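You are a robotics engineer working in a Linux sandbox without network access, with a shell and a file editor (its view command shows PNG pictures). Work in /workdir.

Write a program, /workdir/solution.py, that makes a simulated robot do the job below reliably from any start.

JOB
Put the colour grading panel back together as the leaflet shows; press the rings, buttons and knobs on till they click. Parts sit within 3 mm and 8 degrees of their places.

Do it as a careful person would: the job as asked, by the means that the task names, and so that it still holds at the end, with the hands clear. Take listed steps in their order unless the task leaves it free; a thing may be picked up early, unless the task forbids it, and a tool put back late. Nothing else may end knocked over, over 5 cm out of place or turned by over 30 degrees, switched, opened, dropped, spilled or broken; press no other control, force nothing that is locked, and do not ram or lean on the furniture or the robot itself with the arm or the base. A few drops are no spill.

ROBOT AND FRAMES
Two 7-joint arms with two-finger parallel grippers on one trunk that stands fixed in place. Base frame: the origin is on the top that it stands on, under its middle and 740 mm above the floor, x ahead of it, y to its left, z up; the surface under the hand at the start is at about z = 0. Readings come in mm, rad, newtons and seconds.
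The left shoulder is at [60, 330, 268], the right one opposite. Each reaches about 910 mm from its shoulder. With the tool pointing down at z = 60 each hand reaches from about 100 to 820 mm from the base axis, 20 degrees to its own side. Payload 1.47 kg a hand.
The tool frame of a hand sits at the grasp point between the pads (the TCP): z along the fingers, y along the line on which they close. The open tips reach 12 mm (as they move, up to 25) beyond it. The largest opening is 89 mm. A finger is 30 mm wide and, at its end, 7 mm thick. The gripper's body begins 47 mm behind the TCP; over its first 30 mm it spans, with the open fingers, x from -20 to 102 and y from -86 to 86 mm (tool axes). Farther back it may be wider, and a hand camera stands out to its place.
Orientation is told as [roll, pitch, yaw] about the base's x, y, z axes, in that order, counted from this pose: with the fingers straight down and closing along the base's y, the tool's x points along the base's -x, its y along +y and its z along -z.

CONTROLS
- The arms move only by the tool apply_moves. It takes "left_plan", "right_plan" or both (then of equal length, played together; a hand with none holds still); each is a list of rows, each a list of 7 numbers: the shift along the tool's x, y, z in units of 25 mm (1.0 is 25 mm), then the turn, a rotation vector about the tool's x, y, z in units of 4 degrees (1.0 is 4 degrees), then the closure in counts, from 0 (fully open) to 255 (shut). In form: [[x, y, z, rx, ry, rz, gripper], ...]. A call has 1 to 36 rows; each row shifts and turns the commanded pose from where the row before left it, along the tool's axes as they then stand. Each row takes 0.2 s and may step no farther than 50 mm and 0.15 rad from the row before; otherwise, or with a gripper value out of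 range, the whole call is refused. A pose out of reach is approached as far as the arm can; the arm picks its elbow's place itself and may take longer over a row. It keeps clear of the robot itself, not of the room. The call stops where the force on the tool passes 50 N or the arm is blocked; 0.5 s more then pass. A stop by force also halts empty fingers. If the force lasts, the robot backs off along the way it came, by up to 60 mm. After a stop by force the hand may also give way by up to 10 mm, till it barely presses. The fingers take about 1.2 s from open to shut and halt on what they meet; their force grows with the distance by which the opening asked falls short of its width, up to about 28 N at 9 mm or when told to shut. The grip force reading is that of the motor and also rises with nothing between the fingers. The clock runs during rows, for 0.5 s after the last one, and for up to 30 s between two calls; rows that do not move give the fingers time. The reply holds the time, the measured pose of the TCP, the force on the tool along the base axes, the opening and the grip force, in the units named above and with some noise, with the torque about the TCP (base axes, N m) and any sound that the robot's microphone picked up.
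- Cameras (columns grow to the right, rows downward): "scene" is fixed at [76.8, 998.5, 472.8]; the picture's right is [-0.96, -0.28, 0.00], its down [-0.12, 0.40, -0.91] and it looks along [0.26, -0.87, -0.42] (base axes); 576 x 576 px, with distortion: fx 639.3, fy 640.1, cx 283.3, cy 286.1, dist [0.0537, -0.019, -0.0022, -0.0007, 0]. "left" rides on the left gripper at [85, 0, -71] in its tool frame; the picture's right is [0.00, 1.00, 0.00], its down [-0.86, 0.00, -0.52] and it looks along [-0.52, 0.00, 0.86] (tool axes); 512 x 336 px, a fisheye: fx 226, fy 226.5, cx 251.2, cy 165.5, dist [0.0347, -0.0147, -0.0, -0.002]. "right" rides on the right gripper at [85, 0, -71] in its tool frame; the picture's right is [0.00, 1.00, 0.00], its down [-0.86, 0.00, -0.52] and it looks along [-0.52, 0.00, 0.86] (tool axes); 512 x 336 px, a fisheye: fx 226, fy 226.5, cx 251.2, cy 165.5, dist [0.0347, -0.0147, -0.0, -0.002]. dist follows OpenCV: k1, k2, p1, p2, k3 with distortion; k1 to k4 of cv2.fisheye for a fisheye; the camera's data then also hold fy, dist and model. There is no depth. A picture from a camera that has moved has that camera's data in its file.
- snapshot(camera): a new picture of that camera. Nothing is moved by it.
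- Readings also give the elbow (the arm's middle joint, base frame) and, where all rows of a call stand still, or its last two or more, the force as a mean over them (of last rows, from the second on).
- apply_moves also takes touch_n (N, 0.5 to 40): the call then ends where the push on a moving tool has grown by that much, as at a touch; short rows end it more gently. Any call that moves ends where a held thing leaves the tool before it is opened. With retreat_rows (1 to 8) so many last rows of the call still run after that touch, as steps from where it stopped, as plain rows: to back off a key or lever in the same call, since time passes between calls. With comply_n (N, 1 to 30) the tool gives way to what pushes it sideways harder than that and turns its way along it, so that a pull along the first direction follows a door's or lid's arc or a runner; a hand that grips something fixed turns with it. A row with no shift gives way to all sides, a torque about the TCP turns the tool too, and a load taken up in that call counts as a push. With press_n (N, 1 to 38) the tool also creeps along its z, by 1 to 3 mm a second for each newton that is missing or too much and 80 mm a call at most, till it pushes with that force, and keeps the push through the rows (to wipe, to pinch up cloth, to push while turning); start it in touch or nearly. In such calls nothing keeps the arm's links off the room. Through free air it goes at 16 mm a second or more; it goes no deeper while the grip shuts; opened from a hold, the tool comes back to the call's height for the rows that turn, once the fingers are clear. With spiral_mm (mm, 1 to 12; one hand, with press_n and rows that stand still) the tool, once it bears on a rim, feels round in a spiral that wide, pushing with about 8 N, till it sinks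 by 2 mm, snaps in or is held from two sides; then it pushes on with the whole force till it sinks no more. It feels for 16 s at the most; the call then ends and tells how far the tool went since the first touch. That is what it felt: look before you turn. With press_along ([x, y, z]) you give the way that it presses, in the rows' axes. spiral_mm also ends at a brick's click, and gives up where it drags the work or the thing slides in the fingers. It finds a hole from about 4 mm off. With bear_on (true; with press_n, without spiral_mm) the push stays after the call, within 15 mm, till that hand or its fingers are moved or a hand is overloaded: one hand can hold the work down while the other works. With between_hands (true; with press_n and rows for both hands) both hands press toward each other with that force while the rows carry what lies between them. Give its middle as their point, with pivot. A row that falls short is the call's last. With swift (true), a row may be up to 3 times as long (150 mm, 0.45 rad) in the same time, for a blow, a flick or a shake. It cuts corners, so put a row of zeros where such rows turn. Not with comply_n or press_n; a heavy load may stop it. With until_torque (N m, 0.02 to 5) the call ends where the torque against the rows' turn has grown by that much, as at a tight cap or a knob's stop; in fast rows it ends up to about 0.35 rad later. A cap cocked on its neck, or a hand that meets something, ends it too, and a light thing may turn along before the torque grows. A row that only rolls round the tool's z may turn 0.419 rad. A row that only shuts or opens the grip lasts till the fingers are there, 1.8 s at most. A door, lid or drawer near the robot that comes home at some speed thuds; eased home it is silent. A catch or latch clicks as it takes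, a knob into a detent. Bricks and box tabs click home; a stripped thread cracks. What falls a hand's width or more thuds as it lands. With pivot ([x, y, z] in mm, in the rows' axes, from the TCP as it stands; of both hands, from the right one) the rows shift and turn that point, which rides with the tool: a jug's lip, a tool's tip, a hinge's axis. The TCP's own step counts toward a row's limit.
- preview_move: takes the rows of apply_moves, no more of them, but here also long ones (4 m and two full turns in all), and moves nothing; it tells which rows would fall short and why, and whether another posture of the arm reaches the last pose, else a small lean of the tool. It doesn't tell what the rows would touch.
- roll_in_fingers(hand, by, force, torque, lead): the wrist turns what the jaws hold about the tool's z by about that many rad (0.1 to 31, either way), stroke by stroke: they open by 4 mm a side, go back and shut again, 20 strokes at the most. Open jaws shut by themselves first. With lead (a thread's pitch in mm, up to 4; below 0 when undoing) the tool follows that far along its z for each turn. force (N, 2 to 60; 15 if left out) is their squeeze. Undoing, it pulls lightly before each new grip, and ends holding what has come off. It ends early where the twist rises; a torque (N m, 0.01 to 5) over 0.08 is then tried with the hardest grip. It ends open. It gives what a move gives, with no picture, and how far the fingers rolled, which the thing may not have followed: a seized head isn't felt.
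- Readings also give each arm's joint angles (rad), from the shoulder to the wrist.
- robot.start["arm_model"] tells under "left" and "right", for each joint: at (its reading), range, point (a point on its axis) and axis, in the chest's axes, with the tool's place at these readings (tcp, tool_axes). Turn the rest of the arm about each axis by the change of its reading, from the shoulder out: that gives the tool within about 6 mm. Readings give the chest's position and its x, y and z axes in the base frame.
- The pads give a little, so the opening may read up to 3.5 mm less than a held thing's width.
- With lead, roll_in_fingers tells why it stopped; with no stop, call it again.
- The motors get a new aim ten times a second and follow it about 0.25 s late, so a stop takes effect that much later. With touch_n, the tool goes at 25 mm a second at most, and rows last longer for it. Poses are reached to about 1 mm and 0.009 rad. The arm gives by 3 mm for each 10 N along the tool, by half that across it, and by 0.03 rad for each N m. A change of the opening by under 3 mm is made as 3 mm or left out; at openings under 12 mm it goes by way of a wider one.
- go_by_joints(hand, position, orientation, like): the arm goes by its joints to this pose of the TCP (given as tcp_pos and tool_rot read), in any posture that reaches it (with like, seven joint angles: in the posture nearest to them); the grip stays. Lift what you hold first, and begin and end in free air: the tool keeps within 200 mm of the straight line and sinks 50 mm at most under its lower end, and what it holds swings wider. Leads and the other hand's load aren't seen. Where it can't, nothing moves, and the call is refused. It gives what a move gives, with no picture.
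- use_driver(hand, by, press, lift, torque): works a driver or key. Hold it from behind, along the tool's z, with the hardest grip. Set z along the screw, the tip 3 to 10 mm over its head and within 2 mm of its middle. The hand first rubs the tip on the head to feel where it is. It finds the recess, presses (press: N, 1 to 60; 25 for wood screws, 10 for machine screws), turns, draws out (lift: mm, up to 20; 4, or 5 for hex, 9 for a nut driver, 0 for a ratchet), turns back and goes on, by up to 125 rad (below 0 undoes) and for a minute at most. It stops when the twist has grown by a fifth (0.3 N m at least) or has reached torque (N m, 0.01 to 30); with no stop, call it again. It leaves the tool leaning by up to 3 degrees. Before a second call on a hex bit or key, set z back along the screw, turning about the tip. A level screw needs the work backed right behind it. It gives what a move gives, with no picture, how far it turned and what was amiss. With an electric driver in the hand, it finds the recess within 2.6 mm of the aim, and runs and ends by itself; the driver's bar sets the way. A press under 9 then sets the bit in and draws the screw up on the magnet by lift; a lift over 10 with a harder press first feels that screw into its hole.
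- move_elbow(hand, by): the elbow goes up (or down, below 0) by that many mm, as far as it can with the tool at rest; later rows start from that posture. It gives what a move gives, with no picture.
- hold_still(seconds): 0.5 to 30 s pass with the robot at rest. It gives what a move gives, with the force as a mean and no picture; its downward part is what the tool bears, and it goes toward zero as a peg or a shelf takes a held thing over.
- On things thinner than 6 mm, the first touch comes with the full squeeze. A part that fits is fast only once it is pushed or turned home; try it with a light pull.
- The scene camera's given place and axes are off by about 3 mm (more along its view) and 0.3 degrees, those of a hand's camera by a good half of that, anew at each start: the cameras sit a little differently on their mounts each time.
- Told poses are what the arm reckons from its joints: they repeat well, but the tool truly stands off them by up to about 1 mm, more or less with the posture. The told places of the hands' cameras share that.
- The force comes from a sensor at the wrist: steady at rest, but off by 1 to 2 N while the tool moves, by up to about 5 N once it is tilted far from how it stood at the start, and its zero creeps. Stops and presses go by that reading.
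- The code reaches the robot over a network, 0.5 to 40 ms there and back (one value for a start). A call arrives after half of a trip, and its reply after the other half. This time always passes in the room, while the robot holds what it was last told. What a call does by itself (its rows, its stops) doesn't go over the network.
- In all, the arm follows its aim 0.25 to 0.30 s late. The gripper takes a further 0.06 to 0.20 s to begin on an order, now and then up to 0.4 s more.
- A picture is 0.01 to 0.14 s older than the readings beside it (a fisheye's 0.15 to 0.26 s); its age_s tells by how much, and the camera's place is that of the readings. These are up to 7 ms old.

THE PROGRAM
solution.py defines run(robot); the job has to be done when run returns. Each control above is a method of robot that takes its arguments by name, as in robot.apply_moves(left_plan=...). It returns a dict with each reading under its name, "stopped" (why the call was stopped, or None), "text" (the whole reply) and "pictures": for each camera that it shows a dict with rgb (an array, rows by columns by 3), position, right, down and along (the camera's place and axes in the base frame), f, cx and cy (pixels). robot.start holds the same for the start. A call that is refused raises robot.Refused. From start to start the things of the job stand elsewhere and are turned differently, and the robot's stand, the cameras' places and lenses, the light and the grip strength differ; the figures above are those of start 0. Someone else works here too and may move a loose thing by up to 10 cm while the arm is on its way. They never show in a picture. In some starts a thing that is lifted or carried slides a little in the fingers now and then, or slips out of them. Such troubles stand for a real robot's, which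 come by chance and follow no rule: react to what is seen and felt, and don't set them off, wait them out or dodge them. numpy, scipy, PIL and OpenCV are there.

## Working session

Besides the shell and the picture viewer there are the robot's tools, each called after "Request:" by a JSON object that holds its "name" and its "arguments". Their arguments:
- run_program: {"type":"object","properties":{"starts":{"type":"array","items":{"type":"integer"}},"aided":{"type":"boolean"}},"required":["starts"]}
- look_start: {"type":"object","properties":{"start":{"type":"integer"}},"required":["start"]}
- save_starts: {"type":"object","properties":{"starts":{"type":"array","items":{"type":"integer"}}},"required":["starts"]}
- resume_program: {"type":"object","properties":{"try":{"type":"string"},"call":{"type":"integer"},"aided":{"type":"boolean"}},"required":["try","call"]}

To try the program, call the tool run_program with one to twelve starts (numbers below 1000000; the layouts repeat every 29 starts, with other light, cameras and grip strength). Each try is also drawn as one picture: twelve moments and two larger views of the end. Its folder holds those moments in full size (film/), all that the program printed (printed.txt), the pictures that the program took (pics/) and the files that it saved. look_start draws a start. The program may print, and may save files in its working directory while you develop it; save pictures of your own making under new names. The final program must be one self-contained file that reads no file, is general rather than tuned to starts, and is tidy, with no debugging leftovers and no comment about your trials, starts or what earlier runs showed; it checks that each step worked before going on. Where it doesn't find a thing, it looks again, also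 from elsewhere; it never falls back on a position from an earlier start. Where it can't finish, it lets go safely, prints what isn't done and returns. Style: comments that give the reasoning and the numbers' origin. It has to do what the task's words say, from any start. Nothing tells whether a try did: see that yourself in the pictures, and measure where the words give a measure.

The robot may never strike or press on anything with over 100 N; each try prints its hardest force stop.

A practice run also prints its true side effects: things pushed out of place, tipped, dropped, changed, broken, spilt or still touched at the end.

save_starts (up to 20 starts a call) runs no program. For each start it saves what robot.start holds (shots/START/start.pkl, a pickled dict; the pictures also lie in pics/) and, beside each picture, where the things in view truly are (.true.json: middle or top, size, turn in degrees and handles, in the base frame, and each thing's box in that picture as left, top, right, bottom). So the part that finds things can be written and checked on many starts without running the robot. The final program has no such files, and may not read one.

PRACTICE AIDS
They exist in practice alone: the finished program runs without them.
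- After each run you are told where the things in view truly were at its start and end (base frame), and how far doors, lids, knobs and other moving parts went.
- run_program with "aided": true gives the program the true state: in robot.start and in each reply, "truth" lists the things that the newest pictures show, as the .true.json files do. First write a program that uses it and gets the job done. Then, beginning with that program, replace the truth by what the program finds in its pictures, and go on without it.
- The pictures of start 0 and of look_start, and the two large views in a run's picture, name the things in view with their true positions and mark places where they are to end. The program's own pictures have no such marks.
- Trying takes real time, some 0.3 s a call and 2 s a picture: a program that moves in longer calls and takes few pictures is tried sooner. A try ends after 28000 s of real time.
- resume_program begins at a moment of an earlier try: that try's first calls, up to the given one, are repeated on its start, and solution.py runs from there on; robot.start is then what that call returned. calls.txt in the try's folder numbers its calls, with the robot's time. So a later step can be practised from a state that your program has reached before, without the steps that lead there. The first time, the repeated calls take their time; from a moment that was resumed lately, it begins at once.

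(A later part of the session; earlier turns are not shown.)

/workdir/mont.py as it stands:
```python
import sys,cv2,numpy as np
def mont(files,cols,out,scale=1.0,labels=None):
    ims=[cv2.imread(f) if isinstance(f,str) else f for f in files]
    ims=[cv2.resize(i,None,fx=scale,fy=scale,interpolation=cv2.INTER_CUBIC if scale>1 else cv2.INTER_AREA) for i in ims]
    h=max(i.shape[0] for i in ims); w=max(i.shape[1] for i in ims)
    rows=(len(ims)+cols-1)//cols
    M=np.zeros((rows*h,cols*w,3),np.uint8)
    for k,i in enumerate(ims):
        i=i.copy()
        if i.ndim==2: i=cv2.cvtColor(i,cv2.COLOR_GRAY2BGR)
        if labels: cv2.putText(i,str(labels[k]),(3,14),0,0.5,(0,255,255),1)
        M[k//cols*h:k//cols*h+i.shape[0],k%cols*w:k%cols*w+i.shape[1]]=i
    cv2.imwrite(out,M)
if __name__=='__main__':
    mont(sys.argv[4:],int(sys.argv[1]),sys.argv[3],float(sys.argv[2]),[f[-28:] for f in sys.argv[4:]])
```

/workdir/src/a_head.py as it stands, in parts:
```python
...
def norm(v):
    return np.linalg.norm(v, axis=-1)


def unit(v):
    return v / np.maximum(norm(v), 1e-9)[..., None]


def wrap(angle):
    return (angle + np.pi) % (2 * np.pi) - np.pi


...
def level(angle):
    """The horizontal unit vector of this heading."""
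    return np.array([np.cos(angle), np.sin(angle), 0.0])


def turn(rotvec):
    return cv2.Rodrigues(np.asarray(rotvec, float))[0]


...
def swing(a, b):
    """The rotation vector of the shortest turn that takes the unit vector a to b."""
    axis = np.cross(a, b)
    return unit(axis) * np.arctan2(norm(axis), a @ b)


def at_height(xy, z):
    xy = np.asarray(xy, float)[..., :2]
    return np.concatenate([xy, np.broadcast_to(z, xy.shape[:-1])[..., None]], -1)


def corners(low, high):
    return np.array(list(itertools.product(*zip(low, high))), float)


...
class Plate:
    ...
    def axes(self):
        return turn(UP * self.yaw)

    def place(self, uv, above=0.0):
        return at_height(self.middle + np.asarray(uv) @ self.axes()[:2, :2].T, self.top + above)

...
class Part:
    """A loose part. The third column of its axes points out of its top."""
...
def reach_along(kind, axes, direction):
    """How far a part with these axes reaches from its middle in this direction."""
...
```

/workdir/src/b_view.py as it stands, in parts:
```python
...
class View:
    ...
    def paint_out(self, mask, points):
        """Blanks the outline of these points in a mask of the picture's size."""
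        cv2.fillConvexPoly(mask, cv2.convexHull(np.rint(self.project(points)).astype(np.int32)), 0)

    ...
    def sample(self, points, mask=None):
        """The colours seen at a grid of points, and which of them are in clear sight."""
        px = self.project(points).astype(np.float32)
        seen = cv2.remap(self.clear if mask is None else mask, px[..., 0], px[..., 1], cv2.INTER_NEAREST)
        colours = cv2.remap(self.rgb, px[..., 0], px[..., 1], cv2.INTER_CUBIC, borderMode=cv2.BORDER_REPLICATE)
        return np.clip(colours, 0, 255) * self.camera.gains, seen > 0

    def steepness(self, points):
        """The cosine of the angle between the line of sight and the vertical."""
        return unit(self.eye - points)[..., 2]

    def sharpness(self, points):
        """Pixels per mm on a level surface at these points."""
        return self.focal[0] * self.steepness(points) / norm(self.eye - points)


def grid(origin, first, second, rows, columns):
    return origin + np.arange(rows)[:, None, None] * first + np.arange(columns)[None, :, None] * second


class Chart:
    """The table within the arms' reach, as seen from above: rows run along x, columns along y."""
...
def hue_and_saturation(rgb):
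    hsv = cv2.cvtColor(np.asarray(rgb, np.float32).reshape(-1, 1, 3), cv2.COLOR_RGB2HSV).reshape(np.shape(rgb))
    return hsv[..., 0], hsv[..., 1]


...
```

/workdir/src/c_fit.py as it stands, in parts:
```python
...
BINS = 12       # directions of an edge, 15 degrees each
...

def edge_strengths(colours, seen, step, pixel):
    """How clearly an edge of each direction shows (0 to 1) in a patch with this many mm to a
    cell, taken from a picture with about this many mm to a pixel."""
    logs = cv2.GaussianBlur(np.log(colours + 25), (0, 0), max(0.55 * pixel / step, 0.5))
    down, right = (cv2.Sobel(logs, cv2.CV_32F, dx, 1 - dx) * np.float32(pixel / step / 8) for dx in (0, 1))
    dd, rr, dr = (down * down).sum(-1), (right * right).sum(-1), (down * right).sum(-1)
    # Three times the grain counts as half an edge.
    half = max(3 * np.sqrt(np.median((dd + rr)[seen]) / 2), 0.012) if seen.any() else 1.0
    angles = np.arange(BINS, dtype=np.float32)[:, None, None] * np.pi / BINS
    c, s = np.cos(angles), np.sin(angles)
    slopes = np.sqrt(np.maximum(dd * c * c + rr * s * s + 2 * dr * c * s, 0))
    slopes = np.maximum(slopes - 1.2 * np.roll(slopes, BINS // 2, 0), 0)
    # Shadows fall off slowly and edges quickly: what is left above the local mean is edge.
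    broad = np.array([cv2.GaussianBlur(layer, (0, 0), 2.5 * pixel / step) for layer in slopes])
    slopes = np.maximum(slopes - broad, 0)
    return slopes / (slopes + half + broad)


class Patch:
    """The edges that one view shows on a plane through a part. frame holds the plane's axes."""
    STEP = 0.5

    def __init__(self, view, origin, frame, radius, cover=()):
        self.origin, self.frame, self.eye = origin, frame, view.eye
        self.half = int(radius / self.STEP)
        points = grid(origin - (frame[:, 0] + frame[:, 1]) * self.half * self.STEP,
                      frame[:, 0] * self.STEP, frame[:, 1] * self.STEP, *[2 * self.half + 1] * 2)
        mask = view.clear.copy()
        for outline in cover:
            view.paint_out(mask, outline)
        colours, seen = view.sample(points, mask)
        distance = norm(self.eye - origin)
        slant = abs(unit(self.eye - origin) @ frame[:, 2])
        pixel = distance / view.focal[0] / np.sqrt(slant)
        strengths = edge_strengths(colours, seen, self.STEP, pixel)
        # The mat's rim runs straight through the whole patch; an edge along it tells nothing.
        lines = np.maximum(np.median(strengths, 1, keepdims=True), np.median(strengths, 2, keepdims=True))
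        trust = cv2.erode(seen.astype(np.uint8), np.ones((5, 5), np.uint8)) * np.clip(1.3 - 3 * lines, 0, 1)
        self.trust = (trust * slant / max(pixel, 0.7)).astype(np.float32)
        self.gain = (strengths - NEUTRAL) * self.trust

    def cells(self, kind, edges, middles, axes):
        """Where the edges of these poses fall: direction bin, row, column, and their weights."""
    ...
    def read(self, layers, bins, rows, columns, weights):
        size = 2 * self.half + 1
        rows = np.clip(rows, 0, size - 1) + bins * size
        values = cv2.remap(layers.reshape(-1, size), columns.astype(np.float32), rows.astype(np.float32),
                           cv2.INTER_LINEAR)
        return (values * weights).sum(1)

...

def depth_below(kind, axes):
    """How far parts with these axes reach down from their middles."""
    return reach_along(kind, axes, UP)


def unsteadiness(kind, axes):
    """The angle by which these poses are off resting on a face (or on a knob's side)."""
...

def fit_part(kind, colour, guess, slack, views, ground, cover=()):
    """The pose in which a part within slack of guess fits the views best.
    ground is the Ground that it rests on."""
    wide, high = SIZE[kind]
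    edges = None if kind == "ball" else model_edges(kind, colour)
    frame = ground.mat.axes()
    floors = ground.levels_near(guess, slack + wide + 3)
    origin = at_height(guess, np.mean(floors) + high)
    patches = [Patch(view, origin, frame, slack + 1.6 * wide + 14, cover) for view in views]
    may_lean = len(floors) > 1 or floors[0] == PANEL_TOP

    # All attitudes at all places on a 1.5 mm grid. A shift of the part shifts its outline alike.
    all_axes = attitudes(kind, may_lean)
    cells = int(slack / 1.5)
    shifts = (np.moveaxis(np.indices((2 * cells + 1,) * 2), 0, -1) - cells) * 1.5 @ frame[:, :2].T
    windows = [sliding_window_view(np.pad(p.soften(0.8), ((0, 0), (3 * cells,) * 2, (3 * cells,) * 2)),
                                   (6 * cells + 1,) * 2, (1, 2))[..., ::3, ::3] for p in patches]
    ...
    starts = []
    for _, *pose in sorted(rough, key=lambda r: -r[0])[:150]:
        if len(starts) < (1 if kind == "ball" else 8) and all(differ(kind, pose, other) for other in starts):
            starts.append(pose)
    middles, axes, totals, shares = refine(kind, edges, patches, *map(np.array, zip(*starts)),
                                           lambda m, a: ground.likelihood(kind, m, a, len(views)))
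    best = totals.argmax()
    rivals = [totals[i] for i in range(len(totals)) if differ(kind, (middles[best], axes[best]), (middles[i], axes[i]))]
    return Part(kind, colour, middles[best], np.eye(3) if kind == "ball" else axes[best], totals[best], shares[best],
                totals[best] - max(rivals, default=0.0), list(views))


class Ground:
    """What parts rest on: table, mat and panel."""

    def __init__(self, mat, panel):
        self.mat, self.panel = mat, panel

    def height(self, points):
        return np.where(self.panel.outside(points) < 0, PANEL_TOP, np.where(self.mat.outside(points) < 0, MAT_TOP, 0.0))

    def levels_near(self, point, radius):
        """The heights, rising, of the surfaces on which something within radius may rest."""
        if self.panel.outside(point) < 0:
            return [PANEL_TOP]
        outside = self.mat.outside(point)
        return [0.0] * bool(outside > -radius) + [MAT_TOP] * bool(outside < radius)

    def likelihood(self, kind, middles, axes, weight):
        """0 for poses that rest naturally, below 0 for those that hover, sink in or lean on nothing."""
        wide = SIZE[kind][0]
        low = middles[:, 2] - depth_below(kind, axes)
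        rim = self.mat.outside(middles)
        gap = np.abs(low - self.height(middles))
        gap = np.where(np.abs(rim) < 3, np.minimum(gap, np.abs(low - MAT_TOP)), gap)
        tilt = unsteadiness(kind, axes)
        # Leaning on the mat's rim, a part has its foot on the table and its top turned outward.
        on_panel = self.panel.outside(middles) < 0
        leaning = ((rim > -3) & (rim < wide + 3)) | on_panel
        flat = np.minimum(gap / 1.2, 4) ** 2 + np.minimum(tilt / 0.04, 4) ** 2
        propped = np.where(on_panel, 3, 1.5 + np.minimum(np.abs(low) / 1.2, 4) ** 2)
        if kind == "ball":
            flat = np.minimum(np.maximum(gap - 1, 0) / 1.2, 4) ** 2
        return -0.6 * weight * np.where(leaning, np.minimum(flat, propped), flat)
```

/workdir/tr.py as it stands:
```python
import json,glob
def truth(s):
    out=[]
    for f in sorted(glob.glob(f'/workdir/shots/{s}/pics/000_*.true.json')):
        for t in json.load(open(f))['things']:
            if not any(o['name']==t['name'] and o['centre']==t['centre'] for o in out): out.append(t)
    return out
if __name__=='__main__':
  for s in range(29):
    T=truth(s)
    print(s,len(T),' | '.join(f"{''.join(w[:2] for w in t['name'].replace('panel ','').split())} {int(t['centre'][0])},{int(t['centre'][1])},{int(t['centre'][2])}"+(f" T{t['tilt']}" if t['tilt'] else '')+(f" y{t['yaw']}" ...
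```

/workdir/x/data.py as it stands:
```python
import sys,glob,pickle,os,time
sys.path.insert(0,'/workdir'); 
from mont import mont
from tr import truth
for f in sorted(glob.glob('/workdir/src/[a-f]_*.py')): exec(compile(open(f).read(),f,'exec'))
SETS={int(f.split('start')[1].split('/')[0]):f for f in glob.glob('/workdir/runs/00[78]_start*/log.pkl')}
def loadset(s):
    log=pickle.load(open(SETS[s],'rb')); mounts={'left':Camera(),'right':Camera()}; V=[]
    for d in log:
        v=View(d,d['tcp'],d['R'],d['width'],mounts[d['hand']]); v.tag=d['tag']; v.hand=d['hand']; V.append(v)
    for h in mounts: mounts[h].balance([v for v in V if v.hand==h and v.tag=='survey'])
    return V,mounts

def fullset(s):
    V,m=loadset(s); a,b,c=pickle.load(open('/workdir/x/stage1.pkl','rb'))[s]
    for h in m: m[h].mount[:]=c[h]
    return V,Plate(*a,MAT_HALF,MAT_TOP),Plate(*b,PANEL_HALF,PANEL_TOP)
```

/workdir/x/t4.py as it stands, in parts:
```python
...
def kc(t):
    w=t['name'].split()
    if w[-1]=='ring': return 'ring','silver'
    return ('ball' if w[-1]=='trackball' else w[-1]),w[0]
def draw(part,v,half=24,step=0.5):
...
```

View /workdir/v/a.png

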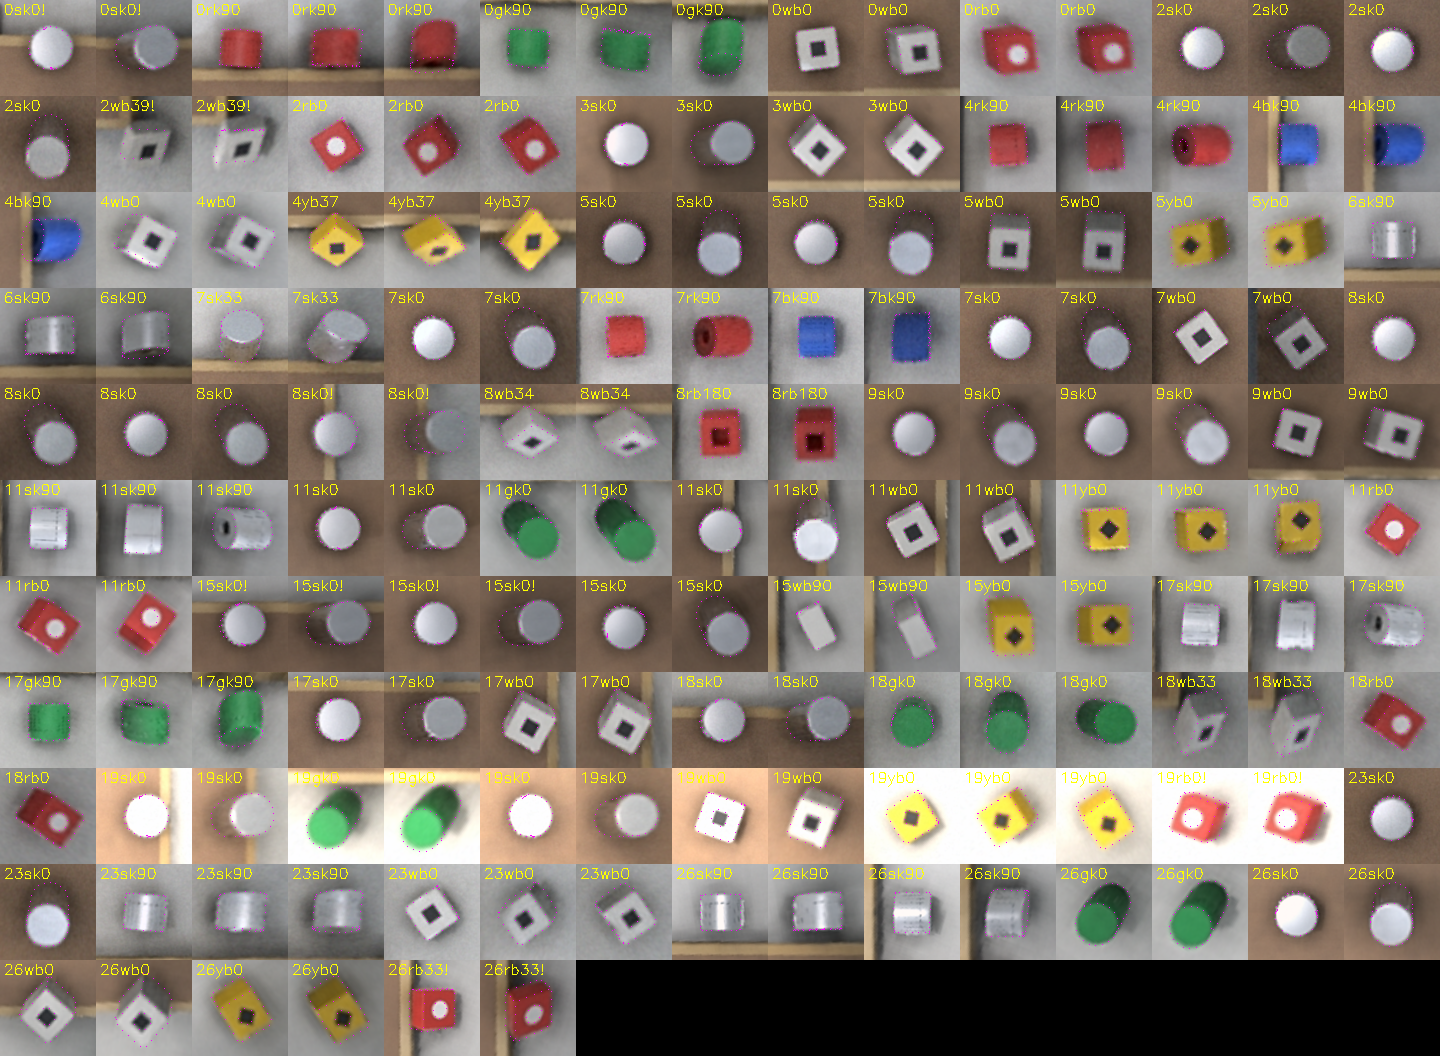

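```bash
cd /workdir && cat > x/t5.py <<'E'
exec(open('/workdir/x/data.py').read())
ims=[]
for s,name,i in ((19,'orange',0),(19,'white track',0),(19,'red panel button',0),(7,'teal',0),(2,'white panel button',0),(0,'green panel knob',1)):
    V,mat,pan=fullset(s)
    v=[v for v in V if isinstance(v.tag,dict) and name in v.tag['name']][i]
    c=np.array(v.tag['centre'],float); P=Patch(v,c,np.eye(3),35)
    pts=grid(c-[35,35,0],level(0)*.5,level(np.pi/2)*.5,141,141); col,seen=v.sample(pts)
    ims+=[np.clip(col[...,::-1],0,255).astype(np.uint8),np.clip((P.gain.max(0)+0.3)*255,0,255).astype(np.uint8)]
    print(col[70,20:50].round().astype(int).tolist() if s==19 and name=='orange' else '')
mont(ims,4,'v/a.png',2.2)
E
python3 x/t5.py
```

```text
[[134, 108, 89], [133, 107, 87], [130, 104, 85], [126, 101, 82], [125, 100, 83], [124, 99, 81], [128, 99, 77], [138, 99, 75], [158, 104, 72], [172, 107, 65], [177, 101, 53], [181, 98, 45], [183, 98, 37], [184, 96, 32], [190, 100, 31], [193, 101, 29], [192, 97, 24], [194, 100, 25], [197, 101, 26], [197, 101, 27], [198, 103, 32], [201, 106, 39], [204, 109, 44], [203, 110, 45], [204, 112, 46], [205, 113, 48], [204, 111, 46], [204, 111, 45], [205, 111, 45], [207, 113, 48]]
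```

View /workdir/v/a.png

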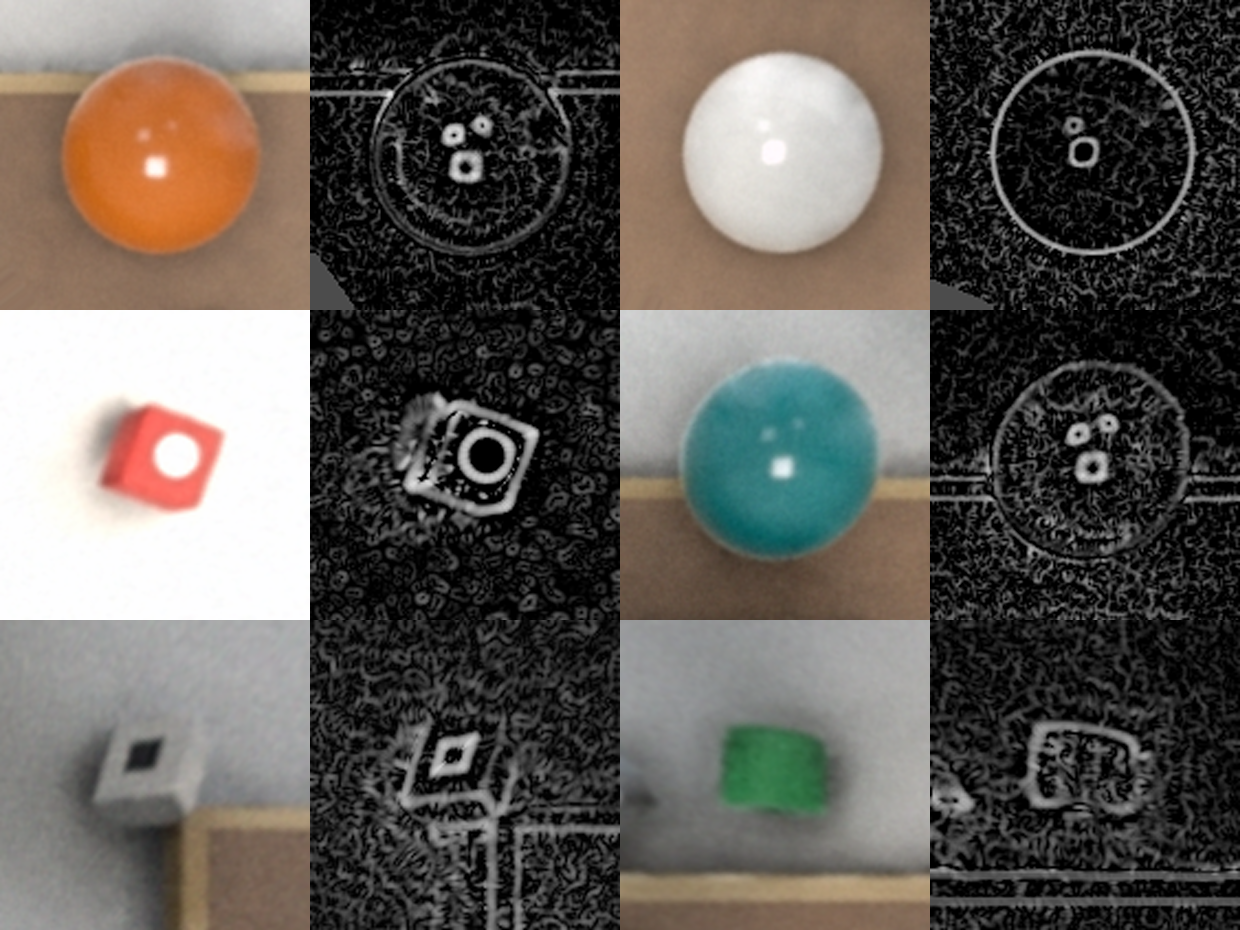

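```bash
cd /workdir && python3 - <<'E'
p='/workdir/src/c_fit.py'; s=open(p).read()
a=s.index('def edge_strengths'); b=s.index('class Patch')
s=s[:a]+'''def edge_strengths(colours, seen, pixel):
    """How clearly an edge of each direction shows (0 to 1) in a patch in which a pixel of the
    picture covers this many cells. The cameras blur colour more than brightness, so each is
    taken at its own scale."""
    grey = colours @ np.float32([0.3, 0.59, 0.11])
    light = cv2.GaussianBlur(grey, (0, 0), 4 * pixel)[..., None] + 20
    angles = np.arange(BINS, dtype=np.float32)[:, None, None] * np.pi / BINS
    c, s = np.cos(angles), np.sin(angles)
    missing = 1.0
    for channels, fine, wide, least in ((grey, 0.65, 3.5, 0.006), (colours[..., ::2] - grey[..., None], 0.8, 6.0, 0.014)):
        smooth = cv2.GaussianBlur(channels, (0, 0), fine * pixel)
        down, right = (np.atleast_3d(cv2.Sobel(smooth, cv2.CV_32F, dx, 1 - dx)) * np.float32(pixel / 8) / light
                       for dx in (0, 1))
        dd, rr, dr = (down * down).sum(-1), (right * right).sum(-1), (down * right).sum(-1)
        grain = np.sqrt(np.median((dd + rr)[seen])) if seen.any() else 1.0
        slopes = np.sqrt(np.maximum(dd * c * c + rr * s * s + 2 * dr * c * s, 0))
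        # Shadows fall off slowly and edges quickly: what stands above the local mean is edge.
        broad = cv2.GaussianBlur(np.sqrt(dd + rr), (0, 0), wide * pixel)
        crest = cv2.dilate(np.sqrt(dd + rr), np.ones((2 * int(1.5 * fine * pixel + 0.5) + 1,) * 2, np.uint8))
        slopes = np.maximum(slopes - 0.6 * np.roll(slopes, BINS // 2, 0), 0)
        clear = np.maximum(crest - 0.7 * broad, 0) ** 2
        missing = missing * (1 - clear / (clear + max(2.2 * grain, least) ** 2) * (slopes / (crest + 1e-9)) ** 2)
    return (1 - missing).astype(np.float32)


'''+s[b:]
s=s.replace("edge_strengths(colours, seen, self.STEP, pixel)","edge_strengths(colours, seen, pixel / self.STEP)")
open(p,'w').write(s)
E
python3 x/t5.py >/dev/null; cp v/a.png v/b.png; python3 x/t4.py
```

```text
0 ball teal 0 2 [-2.   0.4 -1.2] dtilt 0 yaw 0.0 score 59 share 0.31 lead 58.7  0.1s BAD
0 ball orange 0 2 [-1.1  1.6 -3.3] dtilt 0 yaw 0.0 score 98 share 0.40 lead 98.1  0.1s BAD
0 knob silver 0 2 [-0.7 -0.5 -3.7] dtilt 1 yaw 0.0 score 64 share 0.28 lead 12.2 other -2 0.2s BAD
2 ball orange 0 2 [-2.1  0.3 -2.5] dtilt 0 yaw 0.0 score 163 share 0.47 lead 163.1  0.1s BAD
2 button white 39 2 [-1.1  0.  -1.5] dtilt 2 yaw 0.0 score 4 share 0.01 lead 5.7 other -4 0.3s 
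3 ball orange 92 2 [-1.5  4.3 -2.1] dtilt 0 yaw 0.0 score 71 share 0.42 lead 70.8  0.1s BAD
4 knob red 90 3 [-0.3  0.1 -1.1] dtilt 0 yaw 0.0 score 144 share 0.44 lead 0.4 other 51 0.3s 
6 ball orange 0 2 [-0.5  0.9 -2.5] dtilt 0 yaw 0.0 score 162 share 0.47 lead 161.9  0.1s BAD
6 knob silver 90 3 [0.2 2.  0. ] dtilt 1 yaw 0.0 score 34 share 0.13 lead 1.7 other 2 0.3s 
7 ball teal 0 2 [-2.   2.  -5.8] dtilt 0 yaw 0.0 score 141 share 0.40 lead 140.7  0.1s BAD
7 knob silver 33 2 [-0.6 -0.7 -2. ] dtilt 2 yaw 0.0 score 48 share 0.20 lead 15.1 other -17 0.2s BAD
7 knob red 90 2 [-0.8 -0.1 -0.4] dtilt -0 yaw 0.0 score 114 share 0.44 lead 1.3 other 56 0.2s 
8 button white 34 2 [-0.5 -0.8 -0.8] dtilt -0 yaw 0.0 score 29 share 0.09 lead 7.5 other 4 0.3s 
15 knob silver 0 2 [ 0.9  0.7 -2. ] dtilt 1 yaw 0.0 score 76 share 0.37 lead 14.4 other -2 0.2s BAD
15 knob silver 0 2 [ 1.   0.8 -2.4] dtilt 1 yaw 0.0 score 100 share 0.43 lead 13.3 other 0 0.2s BAD
15 button white 90 2 [ 1.6  0.3 -1.8] dtilt 1 yaw 0.0 score 40 share 0.18 lead 0.8 other 7 0.2s BAD
18 button white 33 2 [ 0.6 -0.2  0.1] dtilt 3 yaw 0.0 score 10 share 0.04 lead 2.6 other 1 0.2s 
23 ball orange 0 2 [-0.4  1.7 -2.6] dtilt 0 yaw 0.0 score 124 share 0.39 lead 123.7  0.1s BAD
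23 knob silver 90 3 [-0.3 -0.5 -1.1] dtilt 0 yaw 0.0 score 54 share 0.18 lead 1.0 other -21 0.3s 
26 ball orange 0 2 [-0.7  1.  -2.8] dtilt 0 yaw 0.0 score 157 share 0.44 lead 156.9  0.1s BAD
26 knob silver 90 2 [ 0.8  0.6 -0.3] dtilt 1 yaw 0.0 score 26 share 0.16 lead 0.5 other -3 0.2s 
26 knob silver 90 2 [0.6 0.2 0.2] dtilt 1 yaw 0.0 score 41 share 0.19 lead 1.2 other -6 0.2s 
26 button red 33 2 [-0.2  0.6  0.5] dtilt 8 yaw 0.0 score 118 share 0.38 lead 18.1 other 51 0.3s BAD
20.566509008407593
```

View /workdir/v/b.png

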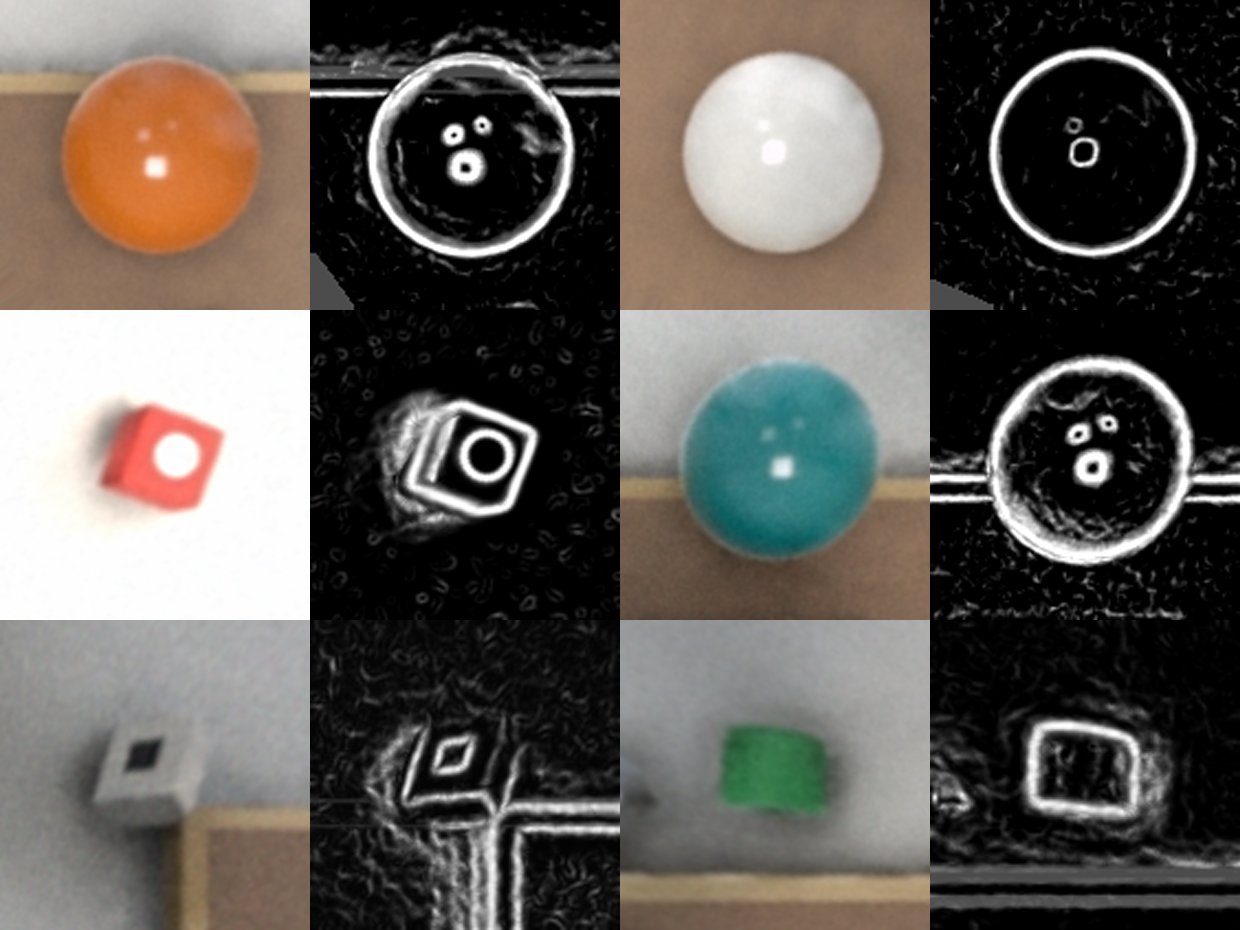

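```bash
cd /workdir && cat > x/t6.py <<'E'
exec(open('/workdir/x/data.py').read())
ims=[]
for s in (0,9,19):
    V,mat,pan=fullset(s); sv=[v for v in V if v.tag=='survey']
    ims+=[sv[i].rgb[...,::-1].astype(np.uint8) for i in (2,7)]
    ims.append(cv2.resize(cv2.imread(f'shots/{s}/pics/000_scene.png'),(336,336)))
mont(ims,3,'v/a.png',0.95)
E
python3 x/t6.py; ls runs/003_start0 runs/003_start0/pics | head -40
```

```text
runs/003_start0:
bu1.pkl
bu1.png
calls.txt
film
film.png
g100.pkl
g100.png
g150.pkl
g150.png
g200.pkl
g200.png
g255.pkl
g255.png
g50.pkl
g50.png
kn1.pkl
kn1.png
kn2.pkl
kn2.png
leaf1.pkl
leaf1.png
leaf2.pkl
leaf2.png
leaf3.pkl
leaf3.png
leaf4.pkl
leaf4.png
leaf5.pkl
leaf5.png
pan1.pkl
pan1.png
pan2.pkl
pan2.png
pics
printed.txt
ring.pkl
ring.png
solution.py
```

View /workdir/v/a.png

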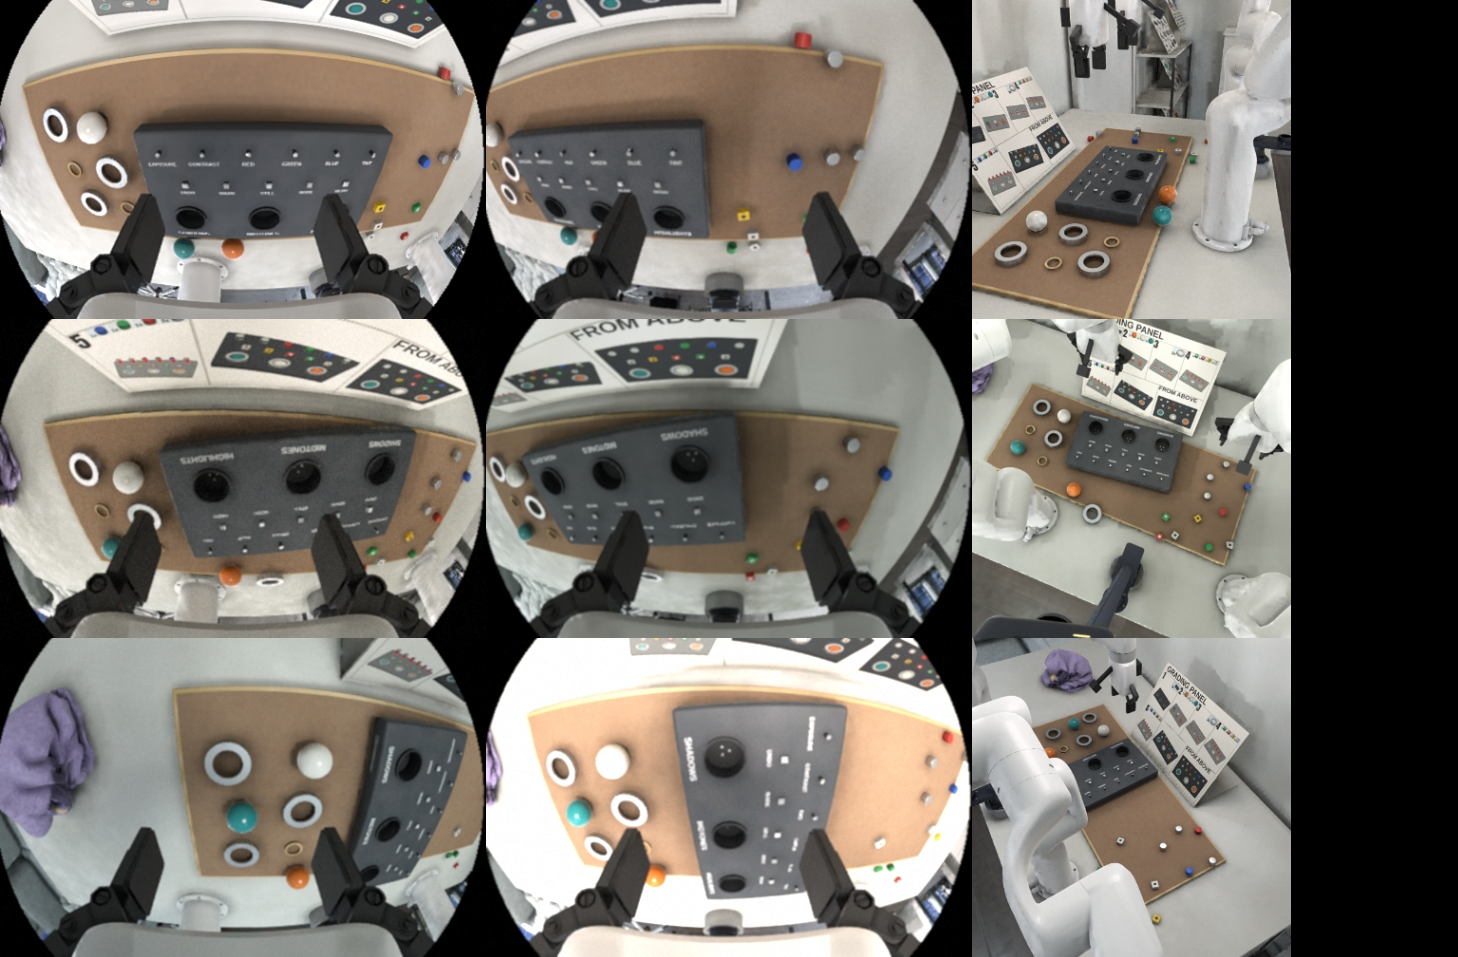

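```bash
cd /workdir && python3 - <<'E'
p='/workdir/src/c_fit.py'; s=open(p).read()
a=s.index('class Ground')
s=s[:a]+'''class Ground:
    """What parts rest on: table, mat and panel."""

    def __init__(self, mat, panel):
        self.mat, self.panel = mat, panel

    def height(self, points):
        return np.where(self.panel.outside(points) < 0, PANEL_TOP, np.where(self.mat.outside(points) < 0, MAT_TOP, 0.0))

    def levels_near(self, point, radius):
        """The heights, rising, of the surfaces on which something within radius may rest."""
        if self.panel.outside(point) < 0:
            return [PANEL_TOP]
        outside = self.mat.outside(point)
        return [0.0] * bool(outside > -radius) + [MAT_TOP] * bool(outside < radius)

    def cover(self, point):
        """The outlines that can hide something at this point."""
        if self.panel.outside(point) < 0:
            return []
        box = corners([*-PANEL_HALF, MAT_TOP - PANEL_TOP], [*PANEL_HALF, 0])
        return [self.panel.place(box[:, :2], box[:, 2])]

    def behind_leaflet(self, points):
        """How far these points lie behind the leaflet's face (below 0: clear of it). It stands
        36 mm behind the middle of the mat's far side, 360 mm wide and 250 high, leaning back by 30 degrees."""
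        local = self.mat.local(points)
        behind = (local[..., 0] - MAT_HALF[0] - 36) * np.cos(0.52) - points[..., 2] * np.sin(0.52)
        return np.minimum(behind, np.minimum(184 - np.abs(local[..., 1]), 255 - points[..., 2]))

    def resting(self, kind, middles, axes):
        """For each pose: the height above its support, and its angle off standing flat (0 where
        it may lean), under whichever way of resting suits it best."""
        low = middles[:, 2] - reach_along(kind, axes, UP)
        rim, tilt = self.mat.outside(middles), unsteadiness(kind, axes)
        on_panel = self.panel.outside(middles) < 0
        # Nothing stays on the mat with its middle much beyond the rim.
        gap = low - np.where(on_panel, PANEL_TOP, np.where(rim < 4, MAT_TOP, 0.0))
        if kind == "ball":
            return gap, tilt, np.zeros(len(gap), bool)
        # Leaning on the mat's rim, a part has its foot on the table; on the panel it may lean on a stem.
        propped_gap = np.where(on_panel, np.minimum(gap, 0) + np.maximum(gap - 10, 0), low)
        may_lean = ((rim > -1) & (rim < SIZE[kind][0] + 3)) | on_panel
        leans = may_lean & ((propped_gap / 0.8) ** 2 + 3 < (gap / 0.8) ** 2 + (tilt / 0.035) ** 2)
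        return np.where(leans, propped_gap, gap), np.where(leans, 0, tilt), leans

    def likelihood(self, kind, middles, axes, weight):
        """0 for poses that rest flat, below 0 for those that lean, hover or sink in."""
        gap, tilt, leans = self.resting(kind, middles, axes)
        return -0.6 * weight * (np.minimum((gap / 0.8) ** 2, 25) + np.minimum((tilt / 0.035) ** 2, 25) + 3 * leans)

    def settle(self, part):
        """Sets a fitted part exactly on its support. Pictures tell its distance least well, so it
        slides along the steepest line of sight."""
        gap, tilt, leans = (value[0] for value in self.resting(part.kind, part.middle[None], part.axes[None]))
        if not leans and 0 < tilt < 0.12:
            up = part.axes[2]
            if part.kind == "button" or abs(up[2]) > 0.7:
                face = np.eye(3)[np.abs(up).argmax()] * np.sign(up)
            else:
                face = unit(up * [1, 1, 0])
            part.axes = turn(swing(part.axes @ face, UP)) @ part.axes
            gap = self.resting(part.kind, part.middle[None], part.axes[None])[0][0]
        if abs(gap) < 5:
            sight = unit(max(part.views, key=lambda v: v.sharpness(part.middle)).eye - part.middle)
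            part.middle = part.middle - sight * gap / sight[2]
        return part


'''
s=s.replace('''def depth_below(kind, axes):
    """How far parts with these axes reach down from their middles."""
    return reach_along(kind, axes, UP)


''','').replace("depth_below(kind, axes)","reach_along(kind, axes, UP)")
s=s.replace("slack + 1.6 * wide + 14, cover) for view in views]","slack + 1.6 * wide + 14, ground.cover(guess)) for view in views]").replace("views, ground, cover=()):","views, ground):")
s=s.replace('''    return Part(kind, colour, middles[best], np.eye(3) if kind == "ball" else axes[best], totals[best], shares[best],
                totals[best] - max(rivals, default=0.0), list(views))''','''    return ground.settle(Part(kind, colour, middles[best], np.eye(3) if kind == "ball" else axes[best], totals[best],
                              shares[best], totals[best] - max(rivals, default=0.0), list(views)))''')
open(p,'w').write(s)
E
cat > src/d_find.py <<'E'
# ---------------------------------------------------------------- finding the parts
BASES = {"left": np.array([60.0, 330.0]), "right": np.array([60.0, -330.0])}
HUES = {"red": 0, "orange": 22, "yellow": 47, "green": 138, "teal": 182, "blue": 224}


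def colour_at(middle, radii, views):
    """The name of the colour on rings round this point: a hue, "pale", or None for anything else."""
    points = middle + np.array([[level(a) * r for a in np.arange(24) * np.pi / 12] for r in radii])
    samples = [view.sample(points) for view in views]
    colours = np.vstack([c[seen] for c, seen in samples])
    if len(colours) < 12:
        return None
    hue, saturation = hue_and_saturation(colours)
    # The mat and the brass stands lie between orange and yellow in hue, but are duller than 0.55.
    shares = {name: np.mean((np.abs(wrap(np.radians(hue - h))) < np.radians(12 if h < 60 else 22))
                            & (saturation > (0.58 if 0 < h < 60 else 0.38)) & (colours.max(1) > 35))
              for name, h in HUES.items()}
    name = max(shares, key=shares.get)
    if shares[name] > 0.4:
        return name
    return "pale" if np.mean((saturation < 0.2) & (colours.mean(1) > 60)) > 0.5 else None


def kinds_for(shape, colour):
    """The (kind, colour) of the job's parts that a round spot of this shape and colour can be."""
    names = ("white", "silver") if colour == "pale" else (colour,)
    kinds = ("button", "knob") if shape == "small" else (shape,)
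    return sorted({(kind, c) for step in STEPS for kind, c, _ in step if kind in kinds and c in names})


def round_spots(views, ground, on_panel):
    """Places where the views show a roughly round outline of a part's size: (score, shape, point)."""
    chart = Chart(1.5, 0.0)
    inside = ground.panel.outside(chart.points) < 0
    floor = np.where(ground.mat.outside(chart.points) < 0, MAT_TOP, 0.0)
    # The outline that shows best lies about 15 mm above the support.
    chart.points[..., 2] = 15 + (PANEL_TOP if on_panel else cv2.GaussianBlur(floor, (0, 0), 8))
    shapes = {"small": (10.3,), "ball": (23.0,), "ring": (RING_BORE, 29.0)}
    totals = {shape: np.zeros(floor.shape, np.float32) for shape in shapes}
    weights = np.full(floor.shape, 0.03, np.float32)
    for view in views:
        centre = ((view.eye[:2] - chart.LOW) / chart.step).astype(int)
        reach = int(1.3 * view.eye[2] / chart.step)
        window = tuple(slice(max(c - reach, 0), c + reach) for c in centre)
        points = chart.points[window]
        mask = view.clear.copy()
        for outline in [] if on_panel else ground.cover(np.zeros(3)):
            view.paint_out(mask, outline)
        colours, seen = view.sample(points, mask)
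        seen = cv2.erode(seen.astype(np.uint8), np.ones((3, 3), np.uint8))
        strengths = edge_strengths(colours, seen > 0, view.eye[2] / view.focal[0] / chart.step) * seen
        strengths = [cv2.dilate(layer, np.ones((3, 3), np.uint8)) for layer in strengths]
        weight = (view.steepness(points) ** 5 * cv2.blur(seen.astype(np.float32), (15, 15)) ** 3).astype(np.float32)
        weights[window] += weight
        for shape, radii in shapes.items():
            arcs = np.array([sum(np.roll(strengths[k % BINS], np.rint(-level(k * np.pi / BINS)[:2] * r / chart.step)
                                         .astype(int), (0, 1)) for r in radii) for k in range(2 * BINS)]) / len(radii)
            # Two parallel lines are no part: the weaker directions count most.
            across = (arcs[:BINS] + arcs[BINS:]).reshape(4, 3, *seen.shape).mean(1) / 2
            totals[shape][window] += weight * cv2.dilate((across.mean(0) + across.min(0)) / 2, np.ones((3, 3), np.uint8))
    allowed = (inside == on_panel) & (ground.behind_leaflet(at_height(chart.points, 0.0)) < 0)
    for base, radius in [(b, 68) for b in BASES.values()] + [(np.zeros(2), 55)]:
        allowed &= norm(chart.points[..., :2] - base) > radius
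    spots = []
    for shape in shapes:
        score = cv2.GaussianBlur(totals[shape] / weights, (0, 0), 1.2) * allowed
        peaks = (score == cv2.dilate(score, np.ones((17, 17), np.uint8))) & (score > 0.17)
        spots += [(score[i], shape, chart.points[i]) for i in zip(*np.nonzero(peaks))]
    return sorted(spots, key=lambda spot: -spot[0])


def best_views(views, point, count):
    """The views that show this point most sharply, without a finger in the way."""
    round_it = point + np.array([[level(a) * 12 for a in np.arange(8) * np.pi / 4]])
    rated = [(view.sharpness(point) * view.sample(round_it)[1].mean() ** 2, i) for i, view in enumerate(views)]
    best = sorted(rated, reverse=True)[:count]
    return [views[i] for rating, i in best if rating > max(0.25, 0.45 * best[0][0])]


def identify(shape, point, slack, views, ground):
    """The part at this point, of whichever kind fits best, or None."""
    radii = {"small": (6.0, 7.0), "ball": (8.0, 14.0), "ring": (23.0, 25.0)}[shape]
    fits = [fit_part(kind, colour, point, slack, views, ground)
            for kind, colour in kinds_for(shape, colour_at(point, radii, views[:1]))]
    if not fits:
        return None
    best, *others = sorted(fits, key=lambda part: -part.score)
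    best.lead = min([best.lead] + [best.score - other.score for other in others])
    return best


def overlap(first, second):
    return norm(first.middle - second.middle) < 0.8 * (SIZE[first.kind][0] + SIZE[second.kind][0])


def find_parts(views, ground, on_panel=False, known=()):
    """All that looks like a part, the clearest first. The faint ones may be nothing; a closer
    look decides."""
    found = []
    for spot_score, shape, point in round_spots(views, ground, on_panel)[:70]:
        certain = [part for part in found if part.share > 0.25 and (shape == "small" or part.kind in ("ball", "ring"))]
        if any(norm((point - part.middle)[:2]) < SIZE[part.kind][0] + 4 for part in [*known, *certain]):
            continue
        near = best_views(views, point, 3)
        part = identify(shape, point, 7.5, near, ground) if near else None
        if part and part.share > -0.03:
            part.spot = spot_score
            found.append(part)
    kept = []
    for part in sorted(found, key=lambda p: -p.score):
        if not any(overlap(part, other) for other in [*known, *kept]):
            kept.append(part)
    return sorted(kept, key=lambda p: -p.share)


E
cat > x/t7.py <<'E'
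__name__='x'; exec(open('/workdir/x/t4.py').read())
ims=[];lab=[]
for s in ([int(a) for a in sys.argv[1:]] or sorted(SETS)):
    V,mat,pan=fullset(s); G=Ground(mat,pan); sv=[v for v in V if v.tag=='survey']; t0=time.time()
    F=find_parts(sv,G); T=[t for t in truth(s) if 'grading' not in t['name']]; txt=[]; used=set(); mn=1
    for t in T:
        kind,colour=kc(t); c=np.array(t['centre'],float); p=min(F,key=lambda p:norm(p.middle-c)); e=norm(p.middle-c)
        if e>12: txt.append(f'MISSING {colour} {kind} {c} T{t["tilt"]}'); ims.append(draw(Part(kind,colour,c,np.eye(3)),best_views(sv,c,1)[0],36,0.75)); lab.append(f'{s} miss'); continue
        used.add(id(p)); mn=min(mn,p.share)
        dt=0 if kind=='ball' else np.degrees(p.tilt())-t['tilt']
        if (p.kind,p.colour)!=(kind,colour) or e>3.5 or abs(dt)>12 or p.share<0.12: txt.append(f'{colour} {kind} T{t["tilt"]} as {p.colour} {p.kind} T{np.degrees(p.tilt()):.0f} e{e:.1f} sh{p.share:.2f} sp{p.spot:.2f}'); ims.append(draw(p,p.views[0],36,0.75)); lab.append(f'{s} {p.colour[0]}{p.kind[:2]}{p.share:.2f}')
    ex=[p for p in F if id(p) not in used]
    for p in ex: ims.append(draw(p,p.views[0],36,0.75)); lab.append(f'{s}x{p.colour[0]}{p.kind[:2]}{p.share:.2f}')
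    print(s,len(T),'%.1fs min %.2f'%(time.time()-t0,mn),'|'.join(txt),'EXTRA',' '.join(f'{p.colour[0]}{p.kind[:2]}{p.share:.2f}/{p.spot:.2f}' for p in ex))
mont(ims[:165],15,'v/a.png',1,lab[:165])
E
python3 x/t7.py
```

```text
0 15 9.5s min 0.18 MISSING teal ball [190. 347.  32.] T0 EXTRA gbu0.20/0.58 tba0.17/0.49 skn0.02/0.33
2 15 7.3s min 0.01 white button T39 as white button T47 e1.6 sh0.01 sp0.33 EXTRA wbu0.25/0.66 gbu0.20/0.62
3 15 7.2s min 0.22  EXTRA wbu0.30/0.59 gbu0.21/0.57 skn0.03/0.31 wbu-0.02/0.28
4 15 9.0s min 0.08 white button T0 as white button T0 e0.6 sh0.08 sp0.43 EXTRA gbu0.27/0.65 wbu0.17/0.50
5 15 7.9s min 0.24  EXTRA wbu0.30/0.68 gbu0.28/0.72 skn-0.02/0.28
6 15 7.0s min 0.02 silver knob T90 as silver knob T90 e5.7 sh0.02 sp0.47 EXTRA wbu0.31/0.68 gbu0.25/0.65
7 15 9.5s min 0.07 silver knob T33 as silver knob T32 e0.9 sh0.07 sp0.48 EXTRA gbu0.20/0.69 wbu0.04/0.39
8 15 9.0s min 0.25 MISSING white button [ 183. -209.   12.] T34|red button T180 as red button T0 e1.3 sh0.25 sp0.66 EXTRA gbu0.23/0.64
9 15 11.9s min 0.14  EXTRA gbu0.20/0.67 wbu0.19/0.56
11 15 9.9s min -0.01 silver knob T90 as silver knob T90 e2.3 sh-0.01 sp0.41 EXTRA gbu0.29/0.67 wbu0.24/0.58
15 15 6.8s min 0.06 white button T90 as white button T90 e2.0 sh0.06 sp0.45|yellow button T0 as yellow button T0 e4.2 sh0.21 sp0.58 EXTRA gbu0.13/0.62 wbu0.10/0.49
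17 15 8.5s min 0.08 silver knob T90 as silver knob T90 e0.4 sh0.08 sp0.44 EXTRA gbu0.29/0.66 wbu0.03/0.40
18 15 9.6s min 0.27 MISSING white button [ 185. -330.   10.] T33 EXTRA gbu0.31/0.66 wbu0.26/0.66 skn0.01/0.29
19 15 7.8s min 0.18  EXTRA gkn0.16/0.68 wbu0.14/0.73
23 15 10.4s min 0.06 silver knob T90 as silver knob T90 e0.6 sh0.06 sp0.38|white button T0 as white button T0 e0.7 sh0.11 sp0.53 EXTRA gbu0.22/0.65 wbu0.07/0.45
26 15 10.9s min 0.02 silver knob T90 as silver knob T90 e1.1 sh0.02 sp0.48|silver knob T90 as silver knob T90 e0.8 sh0.07 sp0.43 EXTRA wbu0.24/0.51 gbu0.24/0.66 skn-0.03/0.33
```

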